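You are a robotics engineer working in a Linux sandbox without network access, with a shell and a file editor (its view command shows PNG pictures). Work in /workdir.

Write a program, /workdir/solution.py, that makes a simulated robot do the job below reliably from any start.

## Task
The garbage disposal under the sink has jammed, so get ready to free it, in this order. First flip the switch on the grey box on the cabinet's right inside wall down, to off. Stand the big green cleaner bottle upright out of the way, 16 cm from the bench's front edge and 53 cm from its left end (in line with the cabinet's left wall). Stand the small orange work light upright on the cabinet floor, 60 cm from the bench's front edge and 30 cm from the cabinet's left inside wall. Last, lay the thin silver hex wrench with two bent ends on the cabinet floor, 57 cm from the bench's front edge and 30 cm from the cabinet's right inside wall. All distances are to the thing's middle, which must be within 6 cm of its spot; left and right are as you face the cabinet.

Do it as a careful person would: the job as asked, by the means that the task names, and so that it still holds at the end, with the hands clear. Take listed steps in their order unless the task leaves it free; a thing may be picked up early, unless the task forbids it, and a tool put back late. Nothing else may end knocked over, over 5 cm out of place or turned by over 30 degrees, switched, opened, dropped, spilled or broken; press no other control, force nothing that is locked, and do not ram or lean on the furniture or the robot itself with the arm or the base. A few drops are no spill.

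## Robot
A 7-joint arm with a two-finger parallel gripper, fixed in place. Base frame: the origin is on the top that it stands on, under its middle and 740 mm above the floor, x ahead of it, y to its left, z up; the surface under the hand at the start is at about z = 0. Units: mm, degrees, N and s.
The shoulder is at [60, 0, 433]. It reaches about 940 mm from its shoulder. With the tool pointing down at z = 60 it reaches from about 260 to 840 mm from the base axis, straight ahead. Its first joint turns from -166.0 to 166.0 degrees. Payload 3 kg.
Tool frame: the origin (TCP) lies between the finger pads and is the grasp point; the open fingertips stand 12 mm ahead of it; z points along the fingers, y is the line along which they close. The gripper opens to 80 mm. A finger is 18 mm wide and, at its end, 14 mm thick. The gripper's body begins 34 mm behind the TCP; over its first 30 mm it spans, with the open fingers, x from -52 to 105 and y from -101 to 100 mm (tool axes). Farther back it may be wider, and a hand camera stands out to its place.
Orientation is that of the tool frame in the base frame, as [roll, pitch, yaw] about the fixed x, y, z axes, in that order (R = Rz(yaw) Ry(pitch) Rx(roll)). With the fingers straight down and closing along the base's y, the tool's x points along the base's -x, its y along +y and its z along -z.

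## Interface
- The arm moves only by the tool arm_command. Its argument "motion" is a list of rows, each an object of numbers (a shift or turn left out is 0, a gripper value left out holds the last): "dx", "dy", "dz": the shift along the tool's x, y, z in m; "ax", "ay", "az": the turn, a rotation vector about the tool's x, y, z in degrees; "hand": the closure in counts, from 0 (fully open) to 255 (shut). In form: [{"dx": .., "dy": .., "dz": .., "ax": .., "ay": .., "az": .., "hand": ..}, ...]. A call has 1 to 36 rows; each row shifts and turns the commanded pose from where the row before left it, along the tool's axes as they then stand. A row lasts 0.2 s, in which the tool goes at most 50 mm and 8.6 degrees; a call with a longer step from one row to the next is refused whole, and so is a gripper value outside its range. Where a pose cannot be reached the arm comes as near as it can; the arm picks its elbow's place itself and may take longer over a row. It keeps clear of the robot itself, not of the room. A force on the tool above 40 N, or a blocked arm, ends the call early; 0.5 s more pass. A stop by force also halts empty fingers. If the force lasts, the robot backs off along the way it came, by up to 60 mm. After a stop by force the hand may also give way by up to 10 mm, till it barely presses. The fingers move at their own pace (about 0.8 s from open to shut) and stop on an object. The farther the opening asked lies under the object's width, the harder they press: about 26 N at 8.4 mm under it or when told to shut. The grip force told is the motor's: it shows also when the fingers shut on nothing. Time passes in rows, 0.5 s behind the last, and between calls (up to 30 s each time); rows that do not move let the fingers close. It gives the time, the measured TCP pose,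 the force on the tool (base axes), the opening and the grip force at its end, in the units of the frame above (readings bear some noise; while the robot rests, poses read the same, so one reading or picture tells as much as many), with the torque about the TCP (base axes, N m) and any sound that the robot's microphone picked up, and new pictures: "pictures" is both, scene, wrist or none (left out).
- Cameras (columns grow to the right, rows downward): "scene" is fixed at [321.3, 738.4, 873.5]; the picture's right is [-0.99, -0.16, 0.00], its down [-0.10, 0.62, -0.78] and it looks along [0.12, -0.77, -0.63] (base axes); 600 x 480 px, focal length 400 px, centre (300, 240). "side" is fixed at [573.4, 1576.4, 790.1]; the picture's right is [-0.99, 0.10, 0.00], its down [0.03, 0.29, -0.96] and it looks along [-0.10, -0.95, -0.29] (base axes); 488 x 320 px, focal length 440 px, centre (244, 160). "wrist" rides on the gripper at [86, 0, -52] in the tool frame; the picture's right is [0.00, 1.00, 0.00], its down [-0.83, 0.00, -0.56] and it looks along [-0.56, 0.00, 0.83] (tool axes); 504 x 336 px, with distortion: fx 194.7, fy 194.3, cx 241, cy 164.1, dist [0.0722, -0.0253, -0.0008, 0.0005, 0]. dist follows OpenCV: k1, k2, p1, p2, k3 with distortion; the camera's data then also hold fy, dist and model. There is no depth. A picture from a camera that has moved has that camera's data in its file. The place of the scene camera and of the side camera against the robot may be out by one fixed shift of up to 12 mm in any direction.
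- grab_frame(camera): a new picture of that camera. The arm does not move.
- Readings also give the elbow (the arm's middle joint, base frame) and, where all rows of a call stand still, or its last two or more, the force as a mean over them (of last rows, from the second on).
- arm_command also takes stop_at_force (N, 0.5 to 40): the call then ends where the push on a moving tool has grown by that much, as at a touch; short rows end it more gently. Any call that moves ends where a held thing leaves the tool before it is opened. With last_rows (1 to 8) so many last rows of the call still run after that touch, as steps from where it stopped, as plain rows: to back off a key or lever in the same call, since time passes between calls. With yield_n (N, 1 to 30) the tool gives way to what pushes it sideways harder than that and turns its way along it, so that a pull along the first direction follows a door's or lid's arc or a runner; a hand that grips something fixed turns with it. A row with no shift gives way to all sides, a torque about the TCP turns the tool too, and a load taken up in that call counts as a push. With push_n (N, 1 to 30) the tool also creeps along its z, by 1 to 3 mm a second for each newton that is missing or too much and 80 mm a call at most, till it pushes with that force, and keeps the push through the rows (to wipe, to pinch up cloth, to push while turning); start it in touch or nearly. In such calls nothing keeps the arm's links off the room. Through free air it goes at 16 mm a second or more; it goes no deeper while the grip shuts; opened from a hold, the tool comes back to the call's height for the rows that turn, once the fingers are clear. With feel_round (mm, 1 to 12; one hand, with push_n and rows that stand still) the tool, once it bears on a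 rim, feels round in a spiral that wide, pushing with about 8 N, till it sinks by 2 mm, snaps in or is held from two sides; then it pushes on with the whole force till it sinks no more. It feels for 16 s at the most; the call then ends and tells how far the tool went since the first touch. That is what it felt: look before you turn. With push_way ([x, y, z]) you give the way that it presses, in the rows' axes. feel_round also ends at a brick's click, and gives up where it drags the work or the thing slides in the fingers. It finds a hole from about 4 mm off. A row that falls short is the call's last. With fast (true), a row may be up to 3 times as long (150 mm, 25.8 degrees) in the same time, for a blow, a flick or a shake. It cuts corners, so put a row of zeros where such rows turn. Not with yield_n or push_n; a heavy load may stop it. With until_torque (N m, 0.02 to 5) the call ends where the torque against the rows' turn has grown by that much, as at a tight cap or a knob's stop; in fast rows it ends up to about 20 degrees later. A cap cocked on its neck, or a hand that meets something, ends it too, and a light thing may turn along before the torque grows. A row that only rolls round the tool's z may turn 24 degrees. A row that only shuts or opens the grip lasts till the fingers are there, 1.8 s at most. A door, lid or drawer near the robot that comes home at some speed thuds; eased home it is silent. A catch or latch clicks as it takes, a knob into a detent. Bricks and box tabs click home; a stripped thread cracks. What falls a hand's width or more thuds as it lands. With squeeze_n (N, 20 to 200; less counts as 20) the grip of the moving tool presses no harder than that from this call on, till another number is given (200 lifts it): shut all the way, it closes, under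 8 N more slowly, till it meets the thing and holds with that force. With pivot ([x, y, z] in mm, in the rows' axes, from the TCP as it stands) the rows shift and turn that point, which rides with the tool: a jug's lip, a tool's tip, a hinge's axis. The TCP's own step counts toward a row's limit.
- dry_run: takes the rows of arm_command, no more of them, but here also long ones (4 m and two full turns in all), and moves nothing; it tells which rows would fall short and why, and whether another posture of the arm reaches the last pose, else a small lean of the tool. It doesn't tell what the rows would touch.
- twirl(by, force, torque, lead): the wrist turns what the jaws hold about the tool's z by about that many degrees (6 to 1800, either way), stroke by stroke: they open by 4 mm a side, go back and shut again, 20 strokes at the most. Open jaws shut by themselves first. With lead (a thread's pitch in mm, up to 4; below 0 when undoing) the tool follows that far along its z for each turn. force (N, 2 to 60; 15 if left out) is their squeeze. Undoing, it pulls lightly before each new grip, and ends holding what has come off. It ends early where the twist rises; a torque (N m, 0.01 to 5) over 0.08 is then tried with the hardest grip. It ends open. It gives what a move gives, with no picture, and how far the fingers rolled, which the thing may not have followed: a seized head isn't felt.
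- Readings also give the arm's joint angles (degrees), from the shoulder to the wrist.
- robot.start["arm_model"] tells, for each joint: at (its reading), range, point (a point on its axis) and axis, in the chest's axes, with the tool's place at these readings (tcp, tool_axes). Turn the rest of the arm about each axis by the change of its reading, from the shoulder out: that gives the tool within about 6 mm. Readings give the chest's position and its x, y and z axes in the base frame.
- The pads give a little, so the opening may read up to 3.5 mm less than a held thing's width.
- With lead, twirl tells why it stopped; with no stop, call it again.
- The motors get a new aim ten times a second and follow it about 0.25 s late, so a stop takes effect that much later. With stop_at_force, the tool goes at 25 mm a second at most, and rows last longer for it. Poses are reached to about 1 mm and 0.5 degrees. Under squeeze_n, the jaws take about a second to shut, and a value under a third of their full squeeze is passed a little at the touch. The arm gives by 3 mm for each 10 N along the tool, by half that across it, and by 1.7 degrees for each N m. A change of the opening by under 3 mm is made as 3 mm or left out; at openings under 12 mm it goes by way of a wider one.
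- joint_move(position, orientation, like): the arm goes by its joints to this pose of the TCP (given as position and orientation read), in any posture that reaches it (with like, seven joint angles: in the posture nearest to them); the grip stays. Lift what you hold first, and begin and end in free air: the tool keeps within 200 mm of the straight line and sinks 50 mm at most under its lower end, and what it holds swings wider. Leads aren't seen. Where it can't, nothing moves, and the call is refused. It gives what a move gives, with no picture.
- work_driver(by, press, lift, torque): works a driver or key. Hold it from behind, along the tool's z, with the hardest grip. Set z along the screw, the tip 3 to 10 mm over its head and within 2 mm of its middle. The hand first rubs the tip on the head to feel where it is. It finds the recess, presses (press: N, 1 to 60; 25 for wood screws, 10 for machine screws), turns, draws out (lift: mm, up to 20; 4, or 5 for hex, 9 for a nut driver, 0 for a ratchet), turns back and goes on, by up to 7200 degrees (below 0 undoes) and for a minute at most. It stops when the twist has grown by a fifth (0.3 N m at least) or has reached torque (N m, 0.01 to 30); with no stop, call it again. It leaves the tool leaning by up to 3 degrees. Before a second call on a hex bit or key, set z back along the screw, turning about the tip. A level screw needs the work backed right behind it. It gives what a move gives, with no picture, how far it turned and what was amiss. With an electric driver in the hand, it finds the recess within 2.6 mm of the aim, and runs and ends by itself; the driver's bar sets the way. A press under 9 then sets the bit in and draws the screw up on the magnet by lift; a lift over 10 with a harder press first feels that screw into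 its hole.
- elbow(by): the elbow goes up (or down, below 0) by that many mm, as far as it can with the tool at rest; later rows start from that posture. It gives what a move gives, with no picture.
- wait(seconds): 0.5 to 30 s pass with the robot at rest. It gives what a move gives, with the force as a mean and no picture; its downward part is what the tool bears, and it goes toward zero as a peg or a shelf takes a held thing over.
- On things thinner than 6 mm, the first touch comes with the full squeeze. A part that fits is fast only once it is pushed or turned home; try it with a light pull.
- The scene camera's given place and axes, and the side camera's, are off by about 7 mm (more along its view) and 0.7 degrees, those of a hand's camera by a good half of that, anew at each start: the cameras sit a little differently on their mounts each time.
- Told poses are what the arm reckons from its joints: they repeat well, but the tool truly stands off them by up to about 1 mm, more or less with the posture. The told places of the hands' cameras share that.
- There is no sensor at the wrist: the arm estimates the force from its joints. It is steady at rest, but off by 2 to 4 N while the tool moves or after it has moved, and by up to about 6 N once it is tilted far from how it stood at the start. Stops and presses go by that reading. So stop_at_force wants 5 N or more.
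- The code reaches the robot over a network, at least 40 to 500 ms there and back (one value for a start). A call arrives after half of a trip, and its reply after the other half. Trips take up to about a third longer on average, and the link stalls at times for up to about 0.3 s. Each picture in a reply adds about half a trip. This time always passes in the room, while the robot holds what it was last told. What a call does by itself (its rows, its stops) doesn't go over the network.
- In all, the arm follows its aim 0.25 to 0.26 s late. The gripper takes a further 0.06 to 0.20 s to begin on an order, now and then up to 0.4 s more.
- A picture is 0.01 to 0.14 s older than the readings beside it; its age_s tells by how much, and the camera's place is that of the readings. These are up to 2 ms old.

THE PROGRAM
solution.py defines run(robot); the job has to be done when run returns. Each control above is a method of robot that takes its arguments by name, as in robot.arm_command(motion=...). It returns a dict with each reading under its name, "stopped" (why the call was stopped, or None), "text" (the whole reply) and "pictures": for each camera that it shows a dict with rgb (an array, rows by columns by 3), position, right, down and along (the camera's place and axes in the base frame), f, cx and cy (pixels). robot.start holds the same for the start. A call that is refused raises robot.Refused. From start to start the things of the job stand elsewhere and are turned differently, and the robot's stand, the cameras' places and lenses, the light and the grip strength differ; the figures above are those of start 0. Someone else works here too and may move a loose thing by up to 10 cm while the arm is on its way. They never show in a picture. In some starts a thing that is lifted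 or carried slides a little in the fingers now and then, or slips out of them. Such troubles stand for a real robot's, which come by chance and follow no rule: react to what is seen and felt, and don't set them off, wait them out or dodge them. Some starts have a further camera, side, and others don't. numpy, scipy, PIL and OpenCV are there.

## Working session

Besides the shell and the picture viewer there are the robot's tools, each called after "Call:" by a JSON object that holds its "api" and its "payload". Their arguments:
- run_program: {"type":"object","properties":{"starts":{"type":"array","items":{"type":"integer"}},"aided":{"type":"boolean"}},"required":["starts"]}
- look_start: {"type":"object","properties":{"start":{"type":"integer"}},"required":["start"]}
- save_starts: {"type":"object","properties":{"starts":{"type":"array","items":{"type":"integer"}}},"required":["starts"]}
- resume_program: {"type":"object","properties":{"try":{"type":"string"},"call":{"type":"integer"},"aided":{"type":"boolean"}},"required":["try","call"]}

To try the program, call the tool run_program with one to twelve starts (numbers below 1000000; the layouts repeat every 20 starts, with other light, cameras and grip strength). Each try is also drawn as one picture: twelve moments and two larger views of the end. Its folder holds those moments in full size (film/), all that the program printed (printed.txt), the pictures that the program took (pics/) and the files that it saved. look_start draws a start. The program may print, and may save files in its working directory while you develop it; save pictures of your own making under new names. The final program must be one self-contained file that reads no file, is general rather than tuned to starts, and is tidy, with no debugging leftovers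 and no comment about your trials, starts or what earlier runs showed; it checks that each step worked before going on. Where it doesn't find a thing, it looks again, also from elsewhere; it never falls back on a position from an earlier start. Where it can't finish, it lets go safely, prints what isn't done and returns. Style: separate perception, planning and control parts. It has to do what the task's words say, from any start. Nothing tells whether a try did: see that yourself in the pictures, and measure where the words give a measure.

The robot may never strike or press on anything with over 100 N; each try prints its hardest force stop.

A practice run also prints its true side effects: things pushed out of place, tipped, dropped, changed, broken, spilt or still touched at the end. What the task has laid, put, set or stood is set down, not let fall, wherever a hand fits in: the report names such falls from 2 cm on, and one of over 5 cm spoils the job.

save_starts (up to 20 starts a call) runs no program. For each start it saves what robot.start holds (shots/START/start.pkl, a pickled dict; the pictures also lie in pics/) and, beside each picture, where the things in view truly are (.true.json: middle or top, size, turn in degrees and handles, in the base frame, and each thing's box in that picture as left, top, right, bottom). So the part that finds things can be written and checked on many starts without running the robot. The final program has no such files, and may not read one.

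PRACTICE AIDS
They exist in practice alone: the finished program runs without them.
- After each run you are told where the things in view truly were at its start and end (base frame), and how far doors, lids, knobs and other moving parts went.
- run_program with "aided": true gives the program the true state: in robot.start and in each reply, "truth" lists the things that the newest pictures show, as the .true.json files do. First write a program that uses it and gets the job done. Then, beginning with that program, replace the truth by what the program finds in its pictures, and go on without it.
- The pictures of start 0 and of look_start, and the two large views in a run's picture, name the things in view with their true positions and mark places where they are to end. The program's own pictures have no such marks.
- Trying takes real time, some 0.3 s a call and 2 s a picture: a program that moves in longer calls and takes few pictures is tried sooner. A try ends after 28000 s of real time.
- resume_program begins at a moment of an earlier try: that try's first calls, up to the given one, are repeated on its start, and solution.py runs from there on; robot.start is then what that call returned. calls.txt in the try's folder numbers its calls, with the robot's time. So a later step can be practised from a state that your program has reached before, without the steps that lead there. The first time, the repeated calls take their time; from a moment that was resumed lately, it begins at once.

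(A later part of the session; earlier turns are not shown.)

View /workdir/viz/s0.png

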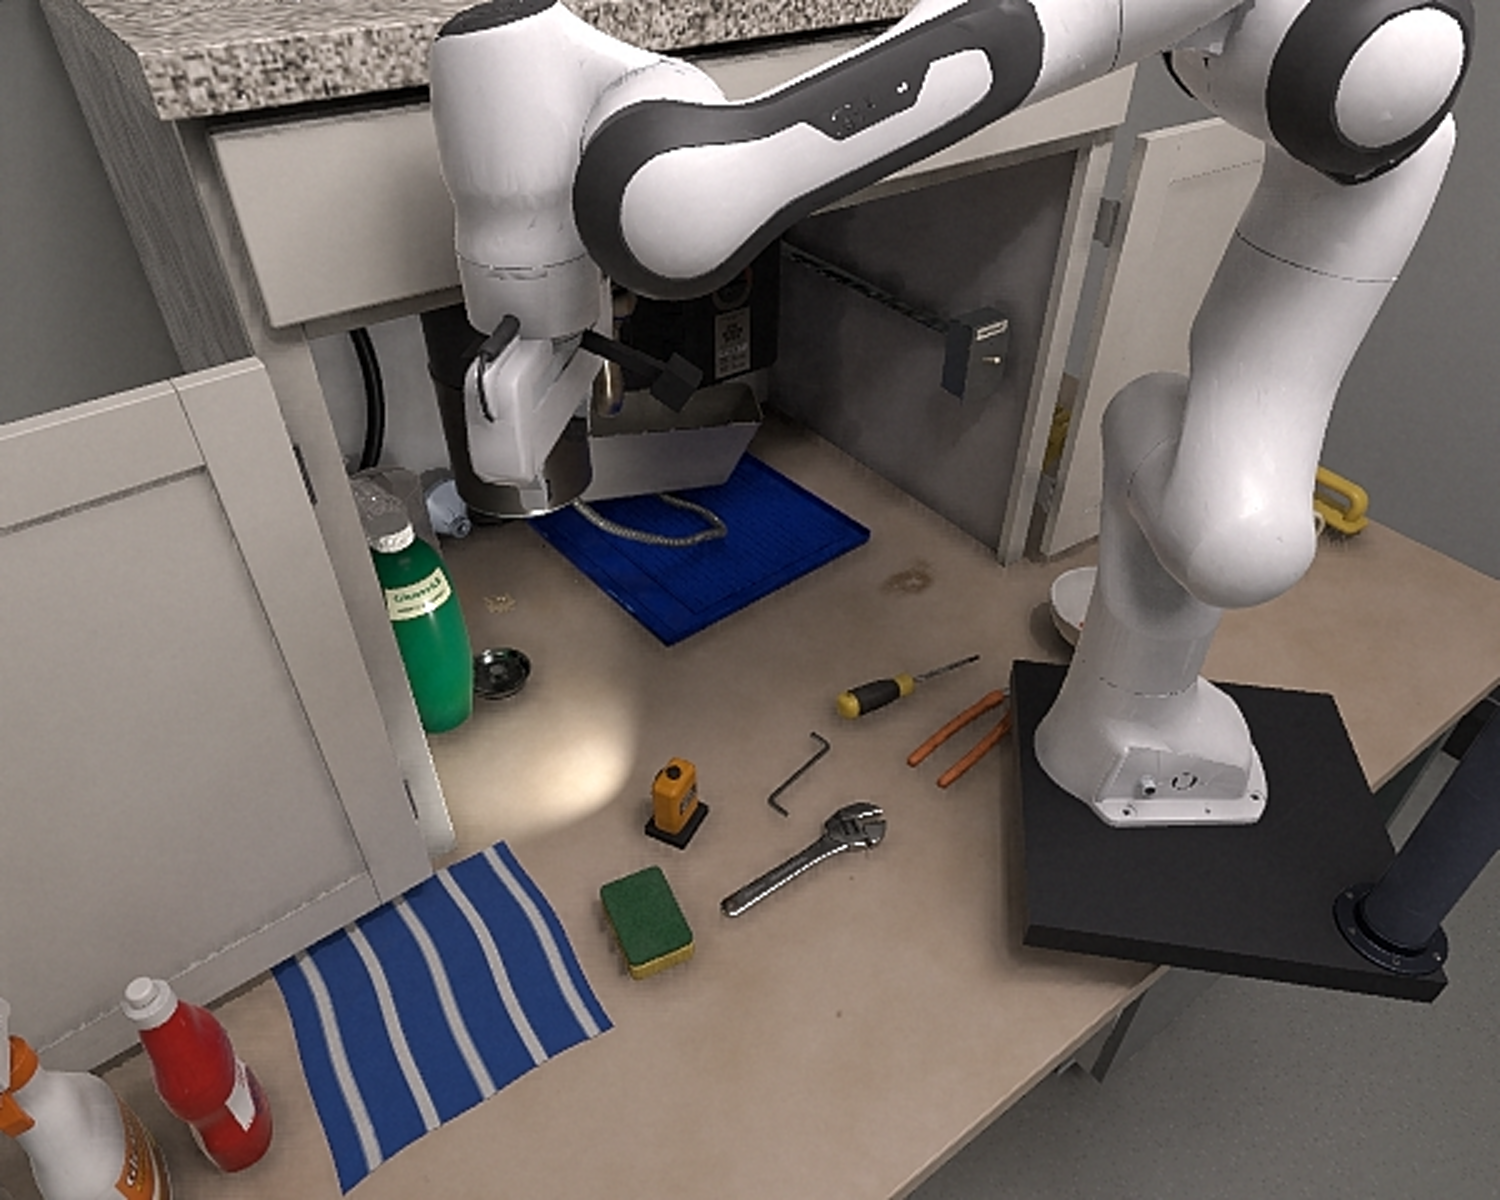

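View /workdir/viz/scenes_0.png

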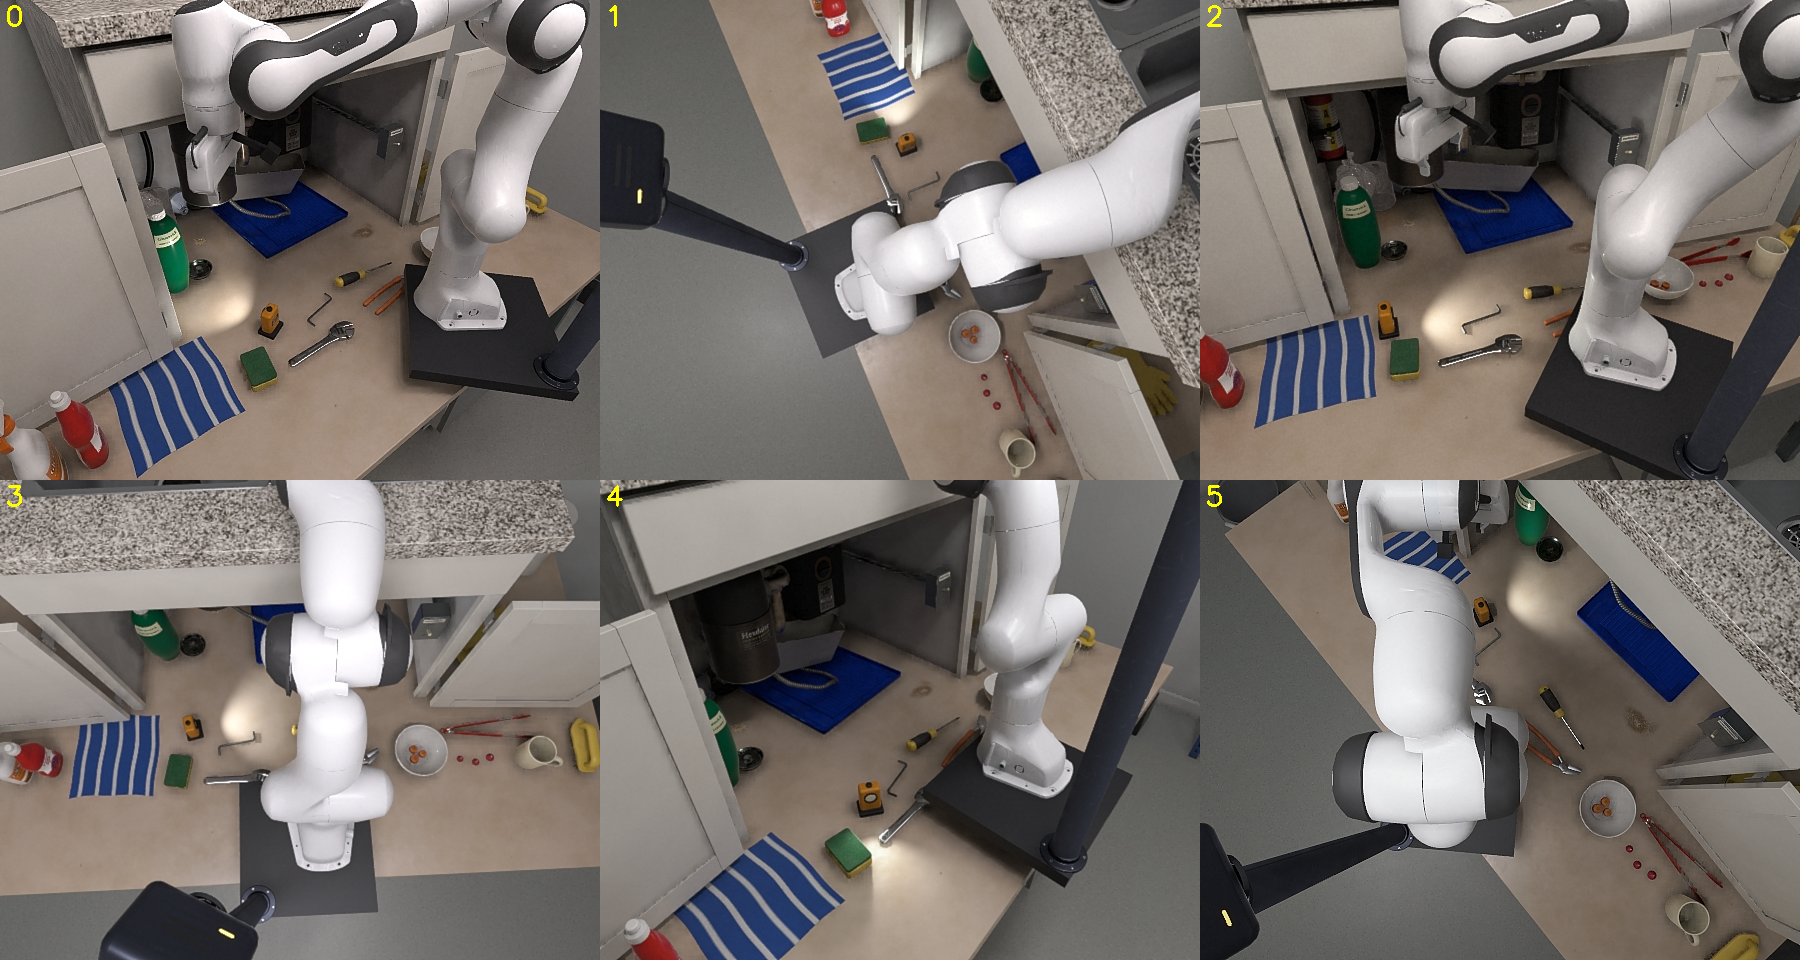

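View /workdir/viz/scenes_6.png

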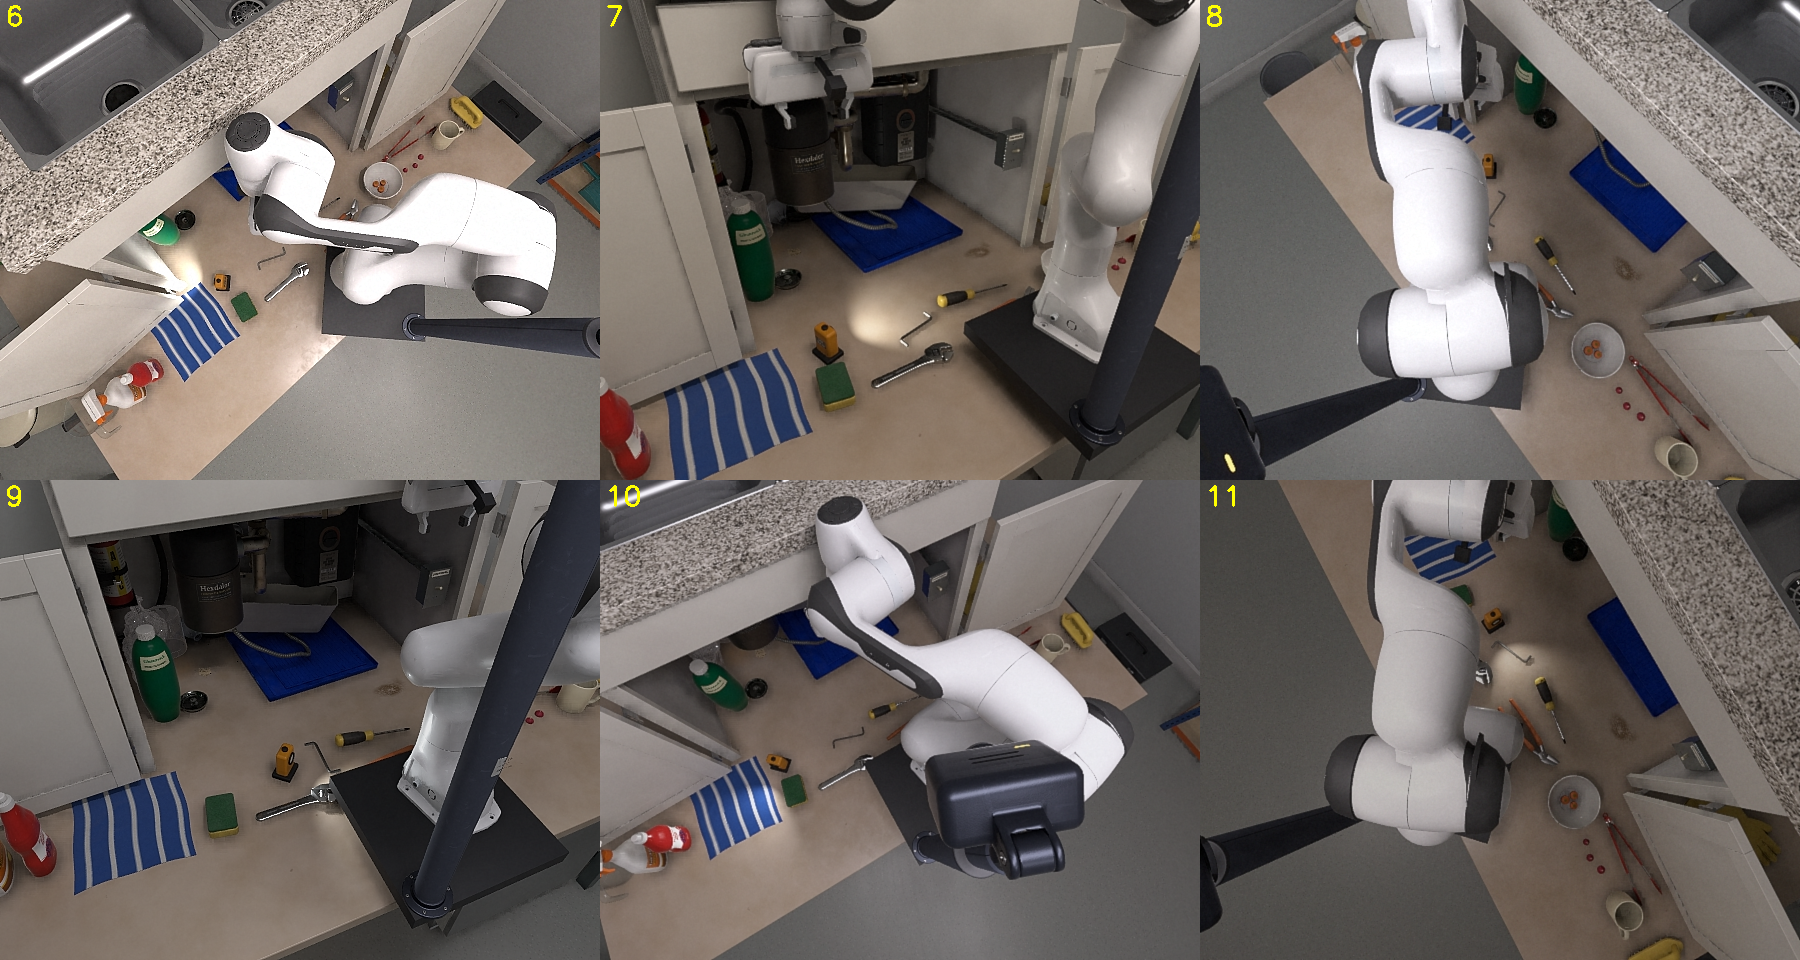

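```bash
cd /workdir; python3 - <<'E'
import pickle, json, numpy as np, cv2
ims=[]
for i in range(20):
    im=cv2.imread(f'shots/{i}/pics/000_wrist.png')
    cv2.putText(im,str(i),(5,25),0,0.9,(0,255,255),2)
    ims.append(im)
cv2.imwrite('viz/wrists.png',np.vstack([np.hstack(ims[k:k+4]) for k in range(0,20,4)]))
E
```

```text
(no output)
```

View /workdir/viz/wrists.png

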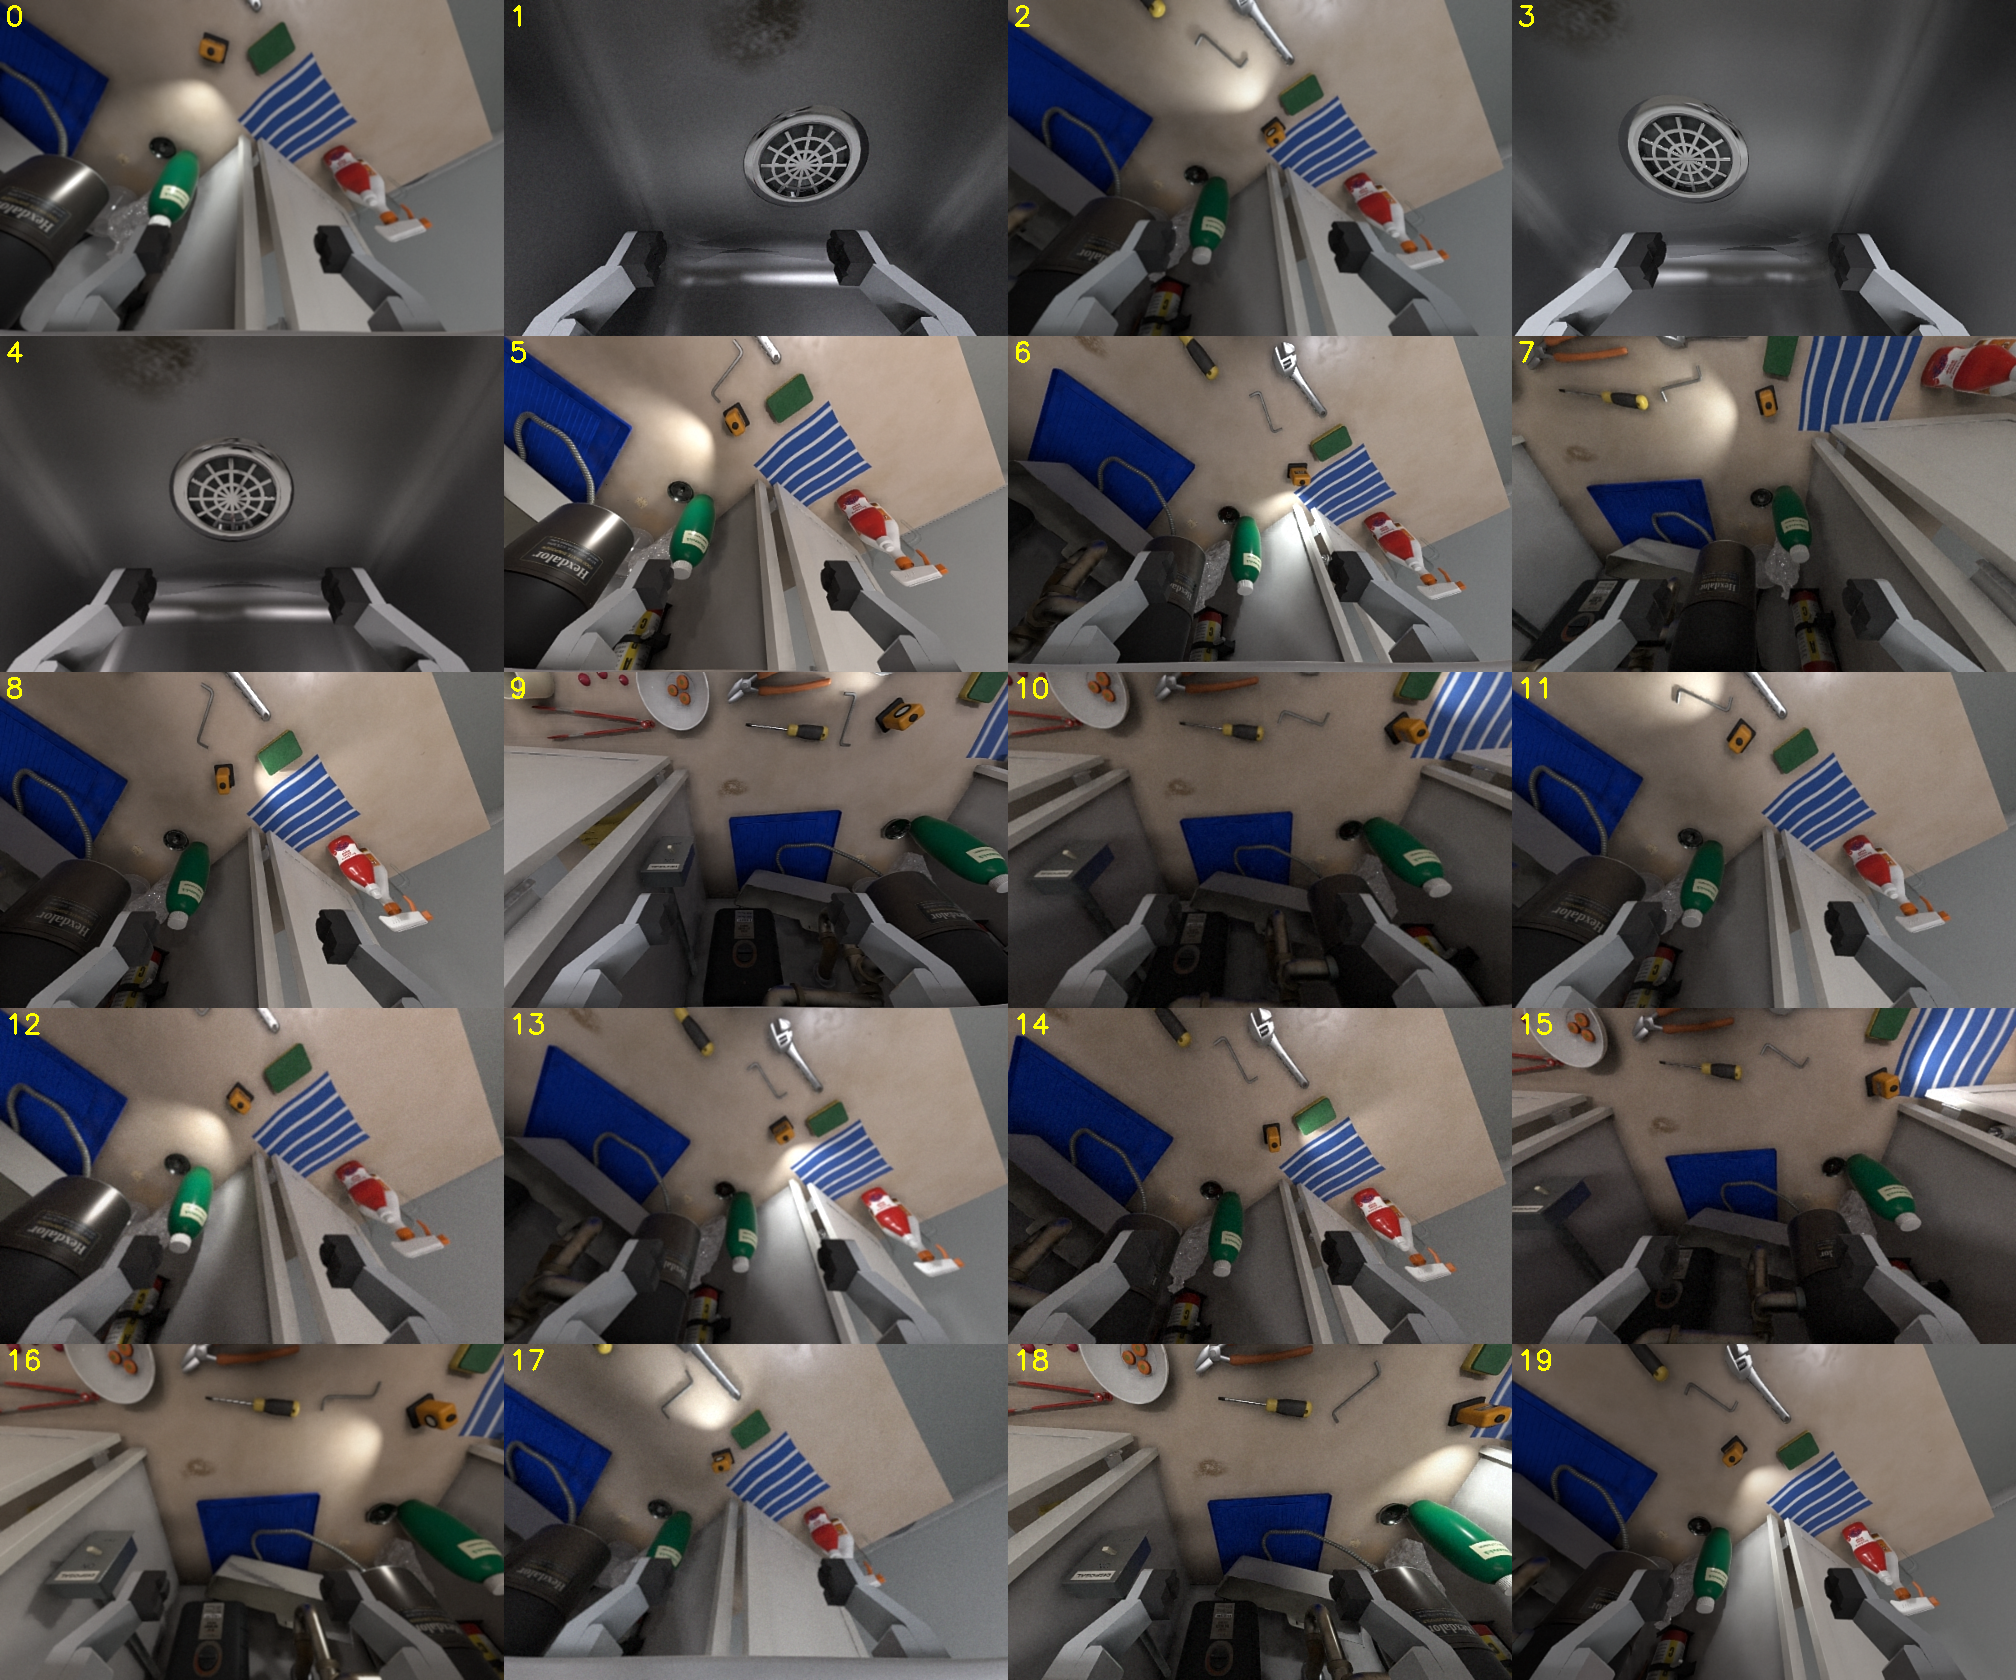

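Call:
{"api": "look_start", "payload": {"start": 9}}

```text
clock: 0.0
position: [322.1, -95.4, 546.5]
orientation: [-180.0, 0.0, -180.0]
ft_force: [0.0, 0.0, 0.0]
ft_torque: [0.0, 0.0, 0.0]
gripper_width: 80.1
grasp_force: 0.1
joint angles: [-11.8, -52.0, -5.4, 145.0, -4.2, 86.9, -14.9]
elbow: [-136.0, 32.9, 691.9]
chest position: [-0.0, 0.3, 432.9]
chest axes: [[1.0, -0.0002, 0.0], [0.0002, 1.0, 0.0], [0.0, 0.0, 1.0]]
pictures: runs/002_start9/pics/000_scene.png, runs/002_start9/pics/000_wrist.png, runs/002_start9/pics/000_side.png
```

View /workdir/runs/002_start9/pics/000_scene.png

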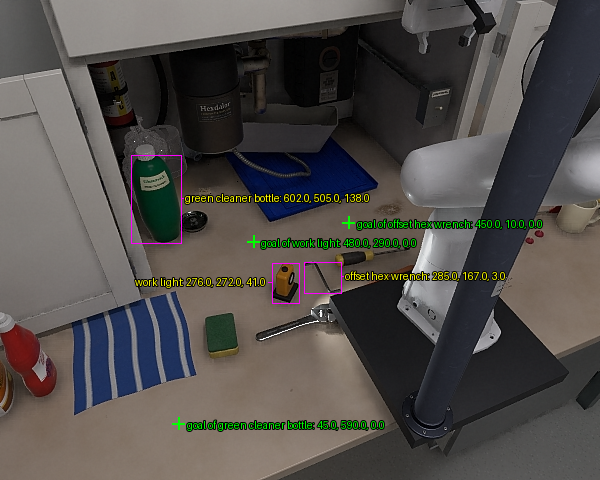

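```bash
cd /workdir; python3 - <<'E'
import pickle, json, numpy as np, cv2
ims=[]
for i in [1,3,4,5,6,7,9,13,18]:
    im=cv2.imread(f'shots/{i}/pics/000_side.png'); im=cv2.resize(im,None,fx=1.3,fy=1.3,interpolation=cv2.INTER_CUBIC)
    cv2.putText(im,str(i),(5,25),0,0.9,(0,255,255),2)
    ims.append(im)
cv2.imwrite('viz/sides.png',np.vstack([np.hstack(ims[k:k+3]) for k in range(0,9,3)]))
E
```

```text
(no output)
```

View /workdir/viz/sides.png

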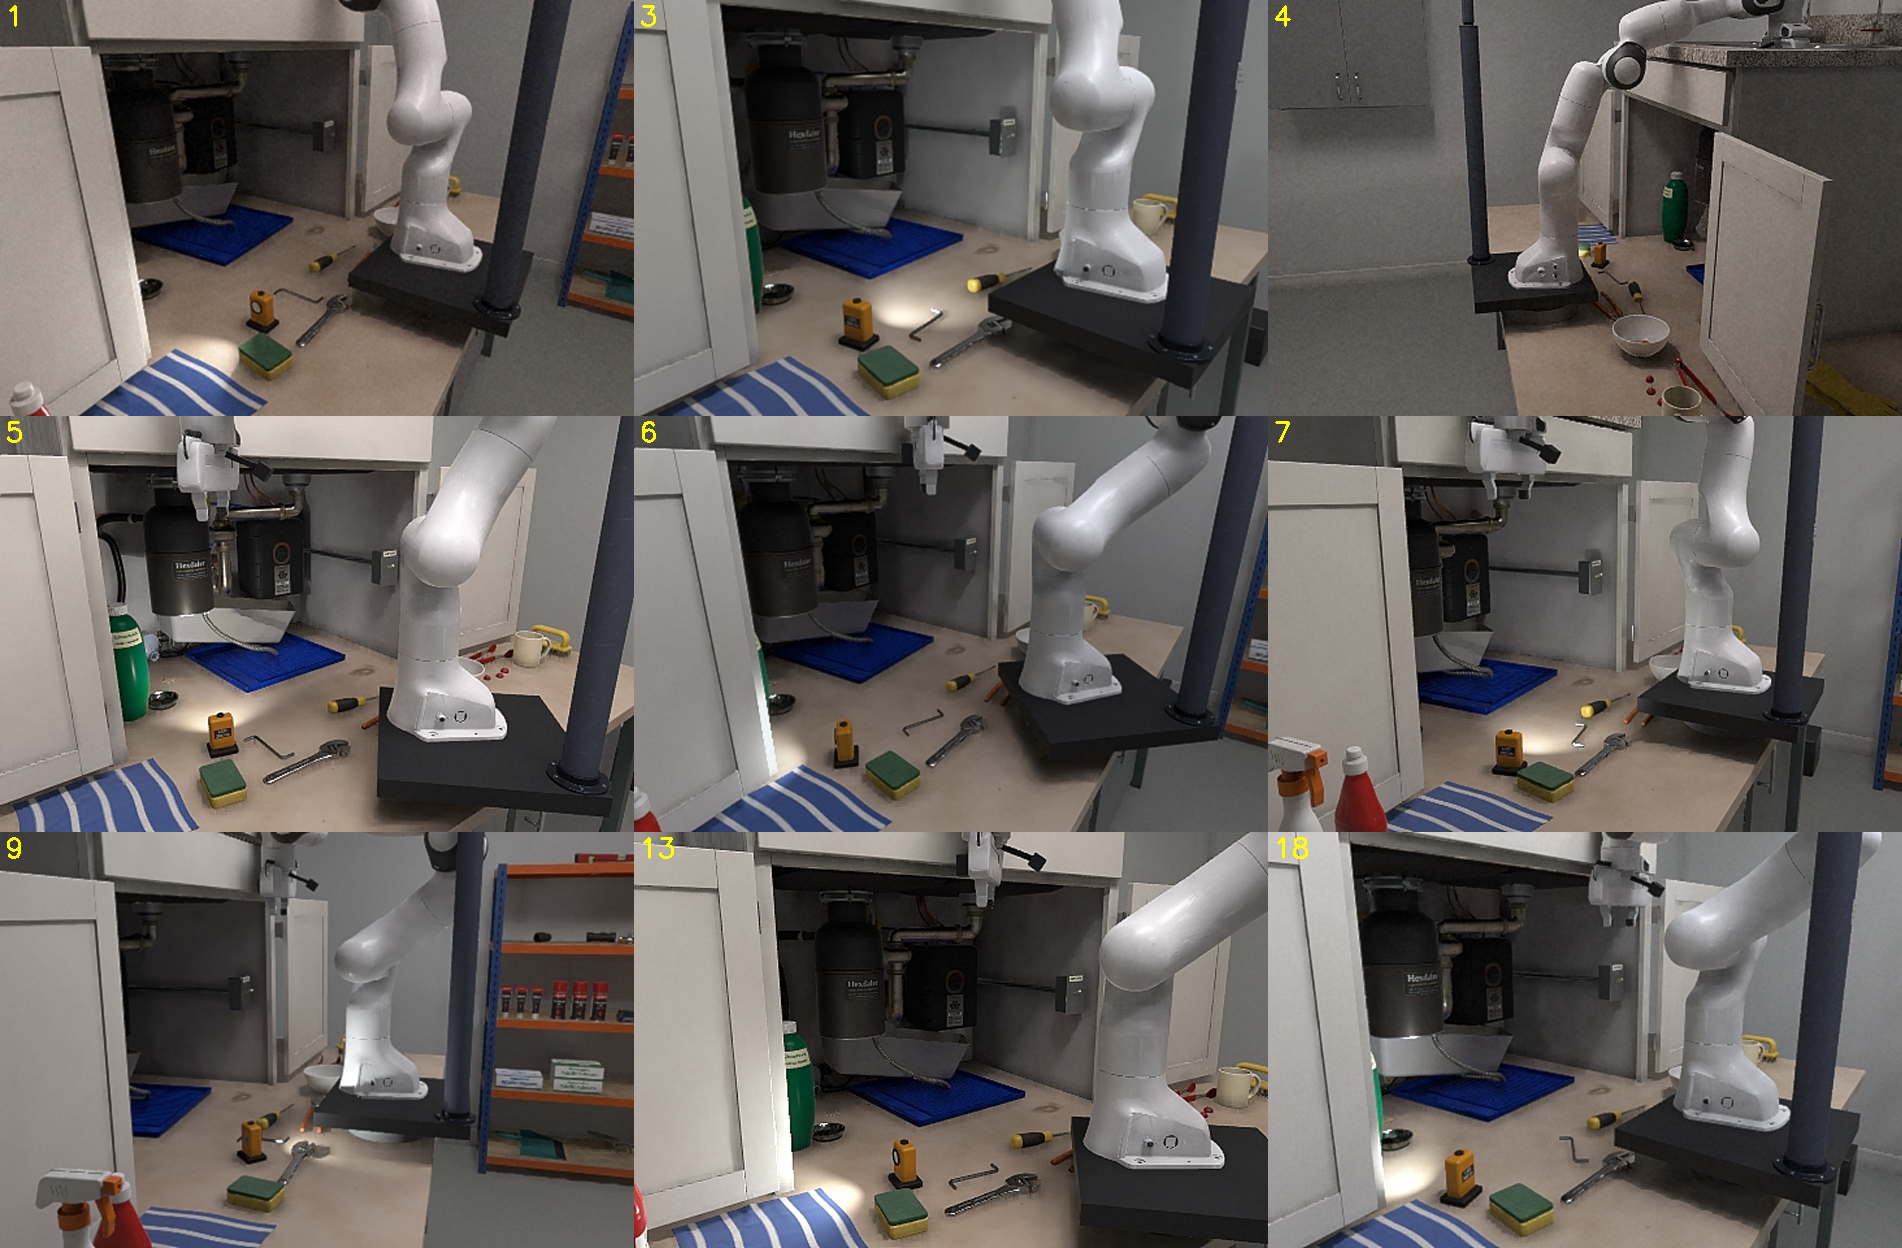

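```bash
cd /workdir; cat > dev/lib.py <<'E'
import pickle, json, numpy as np, cv2, glob, os
def load(i): return pickle.load(open(f'/workdir/shots/{i}/start.pkl','rb'))
def truth(i):
    th={}
    for f in glob.glob(f'/workdir/shots/{i}/pics/*.true.json'):
        for t in json.load(open(f))['things']: th[t['name']]=t
    return th
def frame_of(th):
    t=th['sink cabinet floor']; a=np.radians(t['yaw']+90)
    R=np.array([[np.cos(a),-np.sin(a),0],[np.sin(a),np.cos(a),0],[0,0,1]])
    o=np.array(t['top'])-R@np.array([600,-100,0.])
    T=np.eye(4); T[:3,:3]=R; T[:3,3]=o
    return T
def frame(i): return frame_of(truth(i%20))
def tf(T,P): return np.asarray(P,float)@T[:3,:3].T+T[:3,3]
def project(p,P):
    d=np.asarray(P,float)-p['position']
    z=d@np.array(p['along']); z=np.where(z<1,np.nan,z)
    x=d@np.array(p['right'])/z; y=d@np.array(p['down'])/z
    if 'dist' in p:
        k1,k2,p1,p2,k3=p['dist']; r2=x*x+y*y
        r2=np.where(r2>3.2,np.nan,r2)
        g=1+k1*r2+k2*r2*r2+k3*r2**3
        x,y=x*g+2*p1*x*y+p2*(r2+2*x*x), y*g+p1*(r2+2*y*y)+2*p2*x*y
    return np.stack([p['f']*x+p['cx'],p.get('fy',p['f'])*y+p['cy']],-1)
def ray(p,uv):
    uv=np.asarray(uv,float).reshape(-1,1,2)
    K=np.array([[p['f'],0,p['cx']],[0,p.get('fy',p['f']),p['cy']],[0,0,1]])
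    n=cv2.undistortPointsIter(uv,K,np.array(p.get('dist',np.zeros(5)),float),None,None,(3,50,1e-9)).reshape(-1,2)
    d=n[:,:1]*np.array(p['right'])+n[:,1:]*np.array(p['down'])+np.array(p['along'])
    return d/np.linalg.norm(d,axis=1,keepdims=True)
def sample(p,P):
    uv=np.nan_to_num(project(p,P),nan=-100).astype(np.float32)
    return cv2.remap(np.ascontiguousarray(p['rgb'][...,::-1]),uv[...,0],uv[...,1],cv2.INTER_CUBIC)
def loadpic(f):
    p=json.load(open(f.replace('.png','.json')))
    for k in('position','right','down','along'): p[k]=np.array(p[k])
    p['rgb']=cv2.imread(f)[...,::-1].copy(); return p
def plane(p,T,axis,val,ra,rb,step=2,grid=100):
    """axis 0: front plane (cols v desc, rows z desc); 2: floor (cols v desc, rows u desc); 1: side (cols u asc, rows z desc)"""
    a=np.arange(ra[0],ra[1],step*np.sign(ra[1]-ra[0])); b=np.arange(rb[0],rb[1],step*np.sign(rb[1]-rb[0]))
    A,B=np.meshgrid(a,b); V=np.full_like(A,val,dtype=float)
    P=np.stack({0:(V,A,B),2:(B,A,V),1:(A,V,B)}[axis],-1)
    im=sample(p,tf(T,P))
    if grid:
        o=im.copy()
        for k,x in enumerate(a):
            if abs(x-round(x/grid)*grid)<step/2: o[:,k]=(0,255,255); cv2.putText(im,str(int(round(x))),(k+2,10),0,0.35,(0,255,255),1); cv2.putText(o,str(int(round(x))),(k+2,10),0,0.35,(0,255,255),1)
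        for k,x in enumerate(b):
            if abs(x-round(x/grid)*grid)<step/2: o[k]=(0,255,255); cv2.putText(im,str(int(round(x))),(2,k-2),0,0.35,(0,255,255),1); cv2.putText(o,str(int(round(x))),(2,k-2),0,0.35,(0,255,255),1)
        im=cv2.addWeighted(im,.75,o,.25,0)
    return im
E
cd dev; python3 - <<'E'
from lib import *
for i in range(20):
    T=frame(i); Ti=np.linalg.inv(T); th=truth(i)
    yaw=np.degrees(np.arctan2(T[1,0],T[0,0]))
    print(i,'base',tf(Ti,[0,0,0]).round(0),round(-yaw),'tcp',tf(Ti,load(i)['position']).round(0),*[(tf(Ti,th[n]['centre']).round(0)[:2].tolist(),round(th[n]['yaw']-yaw)) for n in('green cleaner bottle','work light','offset hex wrench')])
ims=[plane(load(i)['pictures'][c],frame(i),2,0,(1050,-1050),(1050,-100),step=2.5) for i,c in[(3,'scene'),(6,'scene'),(8,'scene'),(13,'wrist'),(16,'wrist'),(7,'scene')]]
cv2.imwrite('../viz/a.png',np.vstack([np.hstack(ims[k:k+2]) for k in (0,2,4)]))
E
```

```text
0 base [ 120. -200.    0.] 45 tcp [405. 295. 497.] ([722.0, 355.0], 142) ([413.0, 211.0], -62) ([390.0, 61.0], -78)
1 base [ 120. -150.    0.] 0 tcp [ 783. -259.  680.] ([722.0, 355.0], 142) ([400.0, 216.0], -3) ([399.0, 78.0], -2)
2 base [ 120. -150.    0.] 45 tcp [374. 172. 490.] ([722.0, 355.0], 142) ([434.0, 329.0], 177) ([394.0, 98.0], -84)
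3 base [ 120. -100.    0.] 0 tcp [ 790. -147.  679.] ([722.0, 355.0], 142) ([447.0, 265.0], -167) ([401.0, 136.0], 97)
4 base [ 120. -100.    0.] 0 tcp [ 784. -198.  680.] ([722.0, 355.0], 142) ([376.0, 177.0], 54) ([390.0, 60.0], -78)
5 base [ 121. -100.    0.] 45 tcp [408. 248. 497.] ([722.0, 355.0], 142) ([442.0, 246.0], -105) ([391.0, 164.0], 0)
6 base [ 121. -100.    0.] 45 tcp [414.  63. 528.] ([722.0, 355.0], 142) ([442.0, 311.0], -43) ([398.0, 115.0], -112)
7 base [ 120. -200.    0.] 0 tcp [430. 244. 548.] ([722.0, 355.0], 142) ([424.0, 279.0], -163) ([390.0, 60.0], -78)
8 base [ 120. -150.    0.] 45 tcp [376. 220. 497.] ([722.0, 355.0], 142) ([459.0, 246.0], 49) ([395.0, 126.0], 198)
9 base [ 120. -150.    0.] 0 tcp [ 442. -245.  546.] ([722.0, 355.0], 142) ([396.0, 122.0], 136) ([405.0, 17.0], 176)
10 base [ 120. -150.    0.] 0 tcp [446. -67. 531.] ([722.0, 355.0], 142) ([429.0, 310.0], 46) ([400.0, 66.0], 73)
11 base [ 120. -150.    0.] 45 tcp [382. 217. 497.] ([722.0, 355.0], 142) ([391.0, 187.0], 184) ([398.0, 81.0], 113)
12 base [ 121. -100.    0.] 45 tcp [416. 241. 497.] ([722.0, 355.0], 142) ([445.0, 271.0], -86) ([384.0, 44.0], 85)
13 base [ 121. -100.    0.] 45 tcp [415.  62. 523.] ([722.0, 355.0], 142) ([430.0, 234.0], -8) ([375.0, 112.0], -98)
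14 base [ 121. -100.    0.] 45 tcp [383. 109. 504.] ([722.0, 355.0], 142) ([439.0, 265.0], 53) ([377.0, 66.0], -105)
15 base [ 120. -100.    0.] 0 tcp [442.  -4. 543.] ([722.0, 355.0], 142) ([464.0, 331.0], 25) ([397.0, 78.0], -121)
16 base [ 120. -100.    0.] 0 tcp [ 450. -164.  469.] ([722.0, 355.0], 142) ([444.0, 253.0], -140) ([410.0, 81.0], 89)
17 base [ 121. -100.    0.] 45 tcp [303. 268. 527.] ([722.0, 355.0], 142) ([437.0, 307.0], 152) ([401.0, 118.0], 167)
18 base [ 120. -100.    0.] 0 tcp [ 448. -172.  470.] ([722.0, 355.0], 142) ([443.0, 324.0], -73) ([404.0, 63.0], -49)
19 base [ 121. -100.    0.] 45 tcp [349. 152. 497.] ([722.0, 355.0], 142) ([442.0, 179.0], -6) ([391.0, 60.0], -78)
```

View /workdir/viz/a.png

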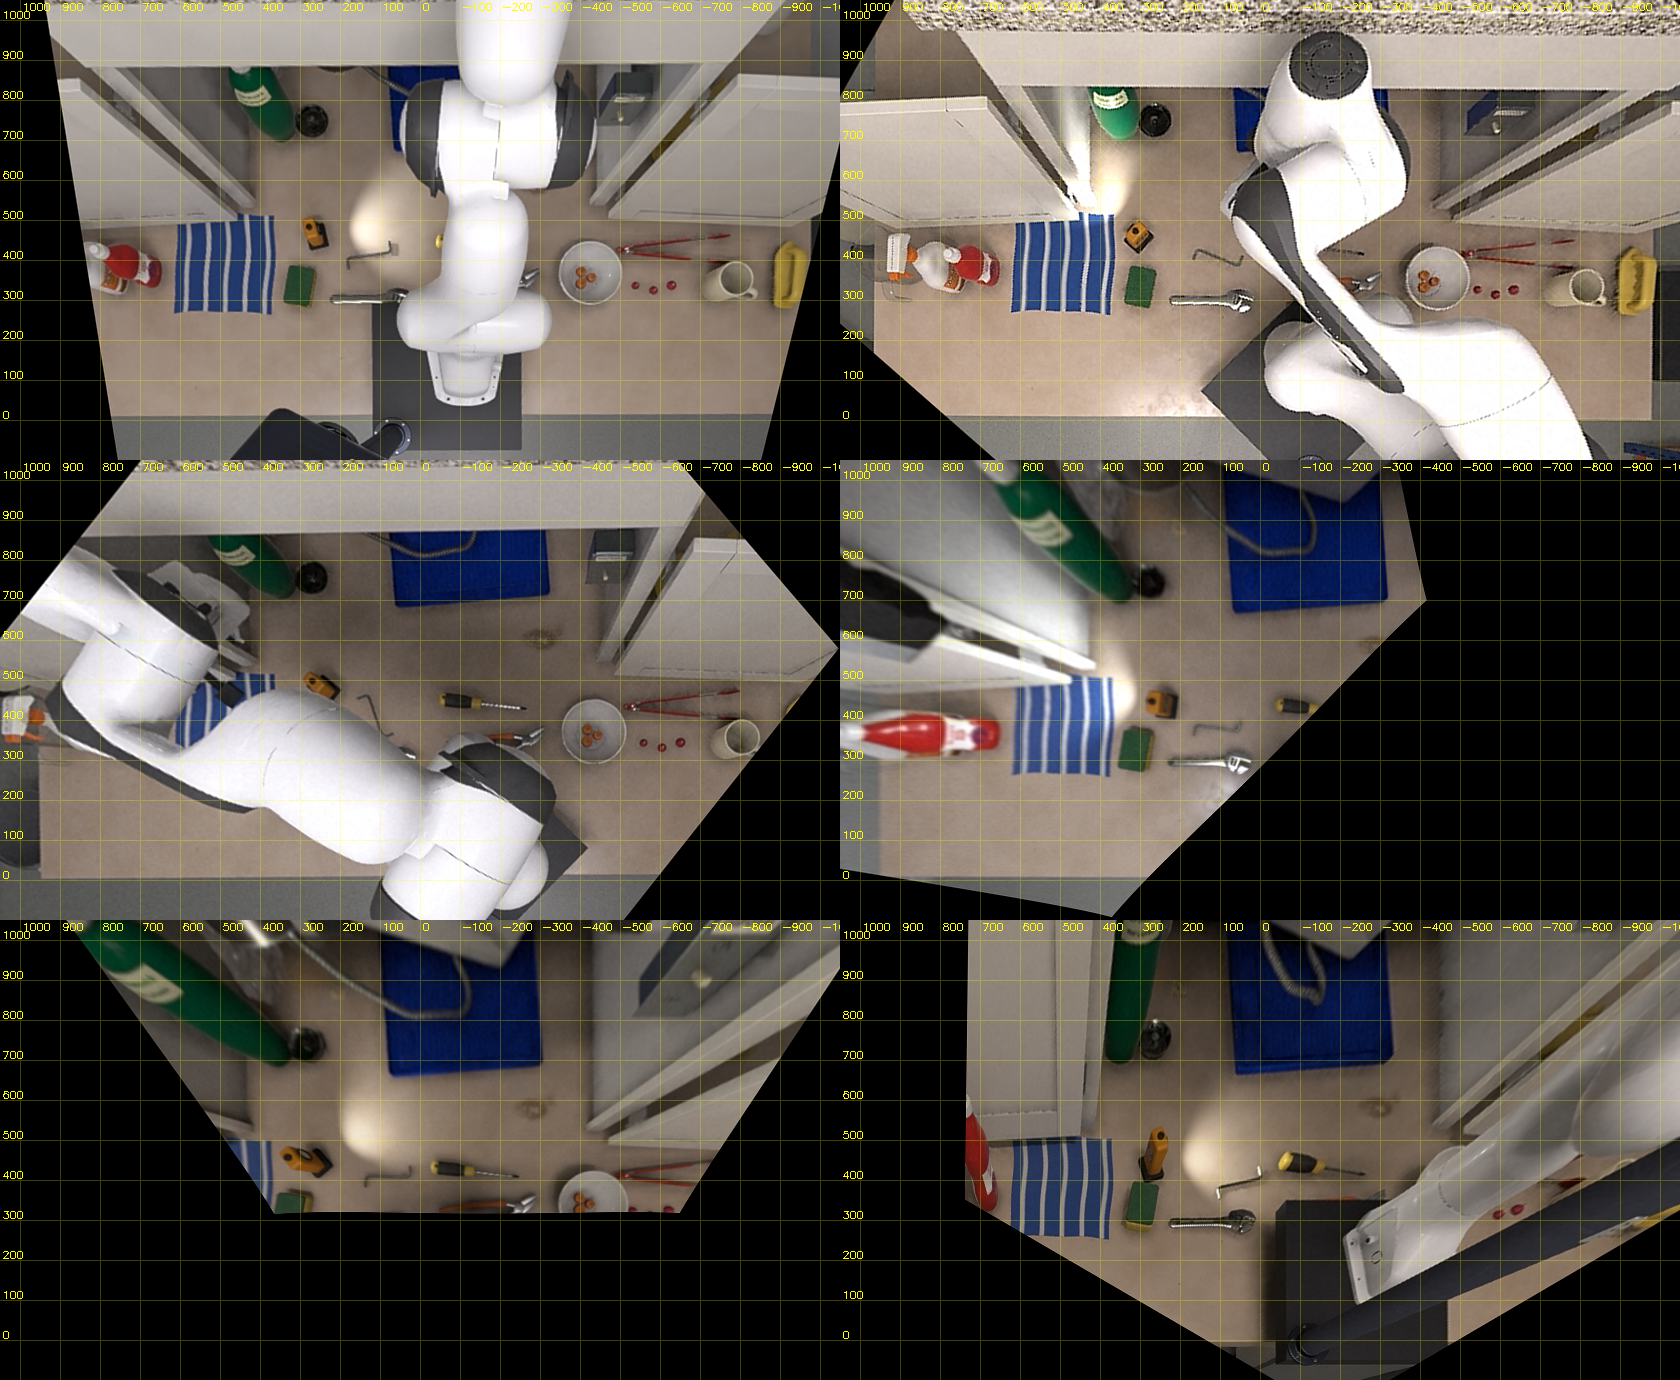

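```bash
cd /workdir/dev; python3 - <<'E'
from lib import *
ims=[plane(load(i)['pictures'][c],frame(i),0,520,(650,-650),(900,-30),step=2,grid=50) for i,c in[(7,'scene'),(0,'scene'),(2,'scene'),(0,'side'),(4,'side'),(6,'scene')]]
cv2.imwrite('../viz/a.png',np.vstack([np.hstack(ims[k:k+3]) for k in (0,3)]))
E
```

```text
(no output)
```

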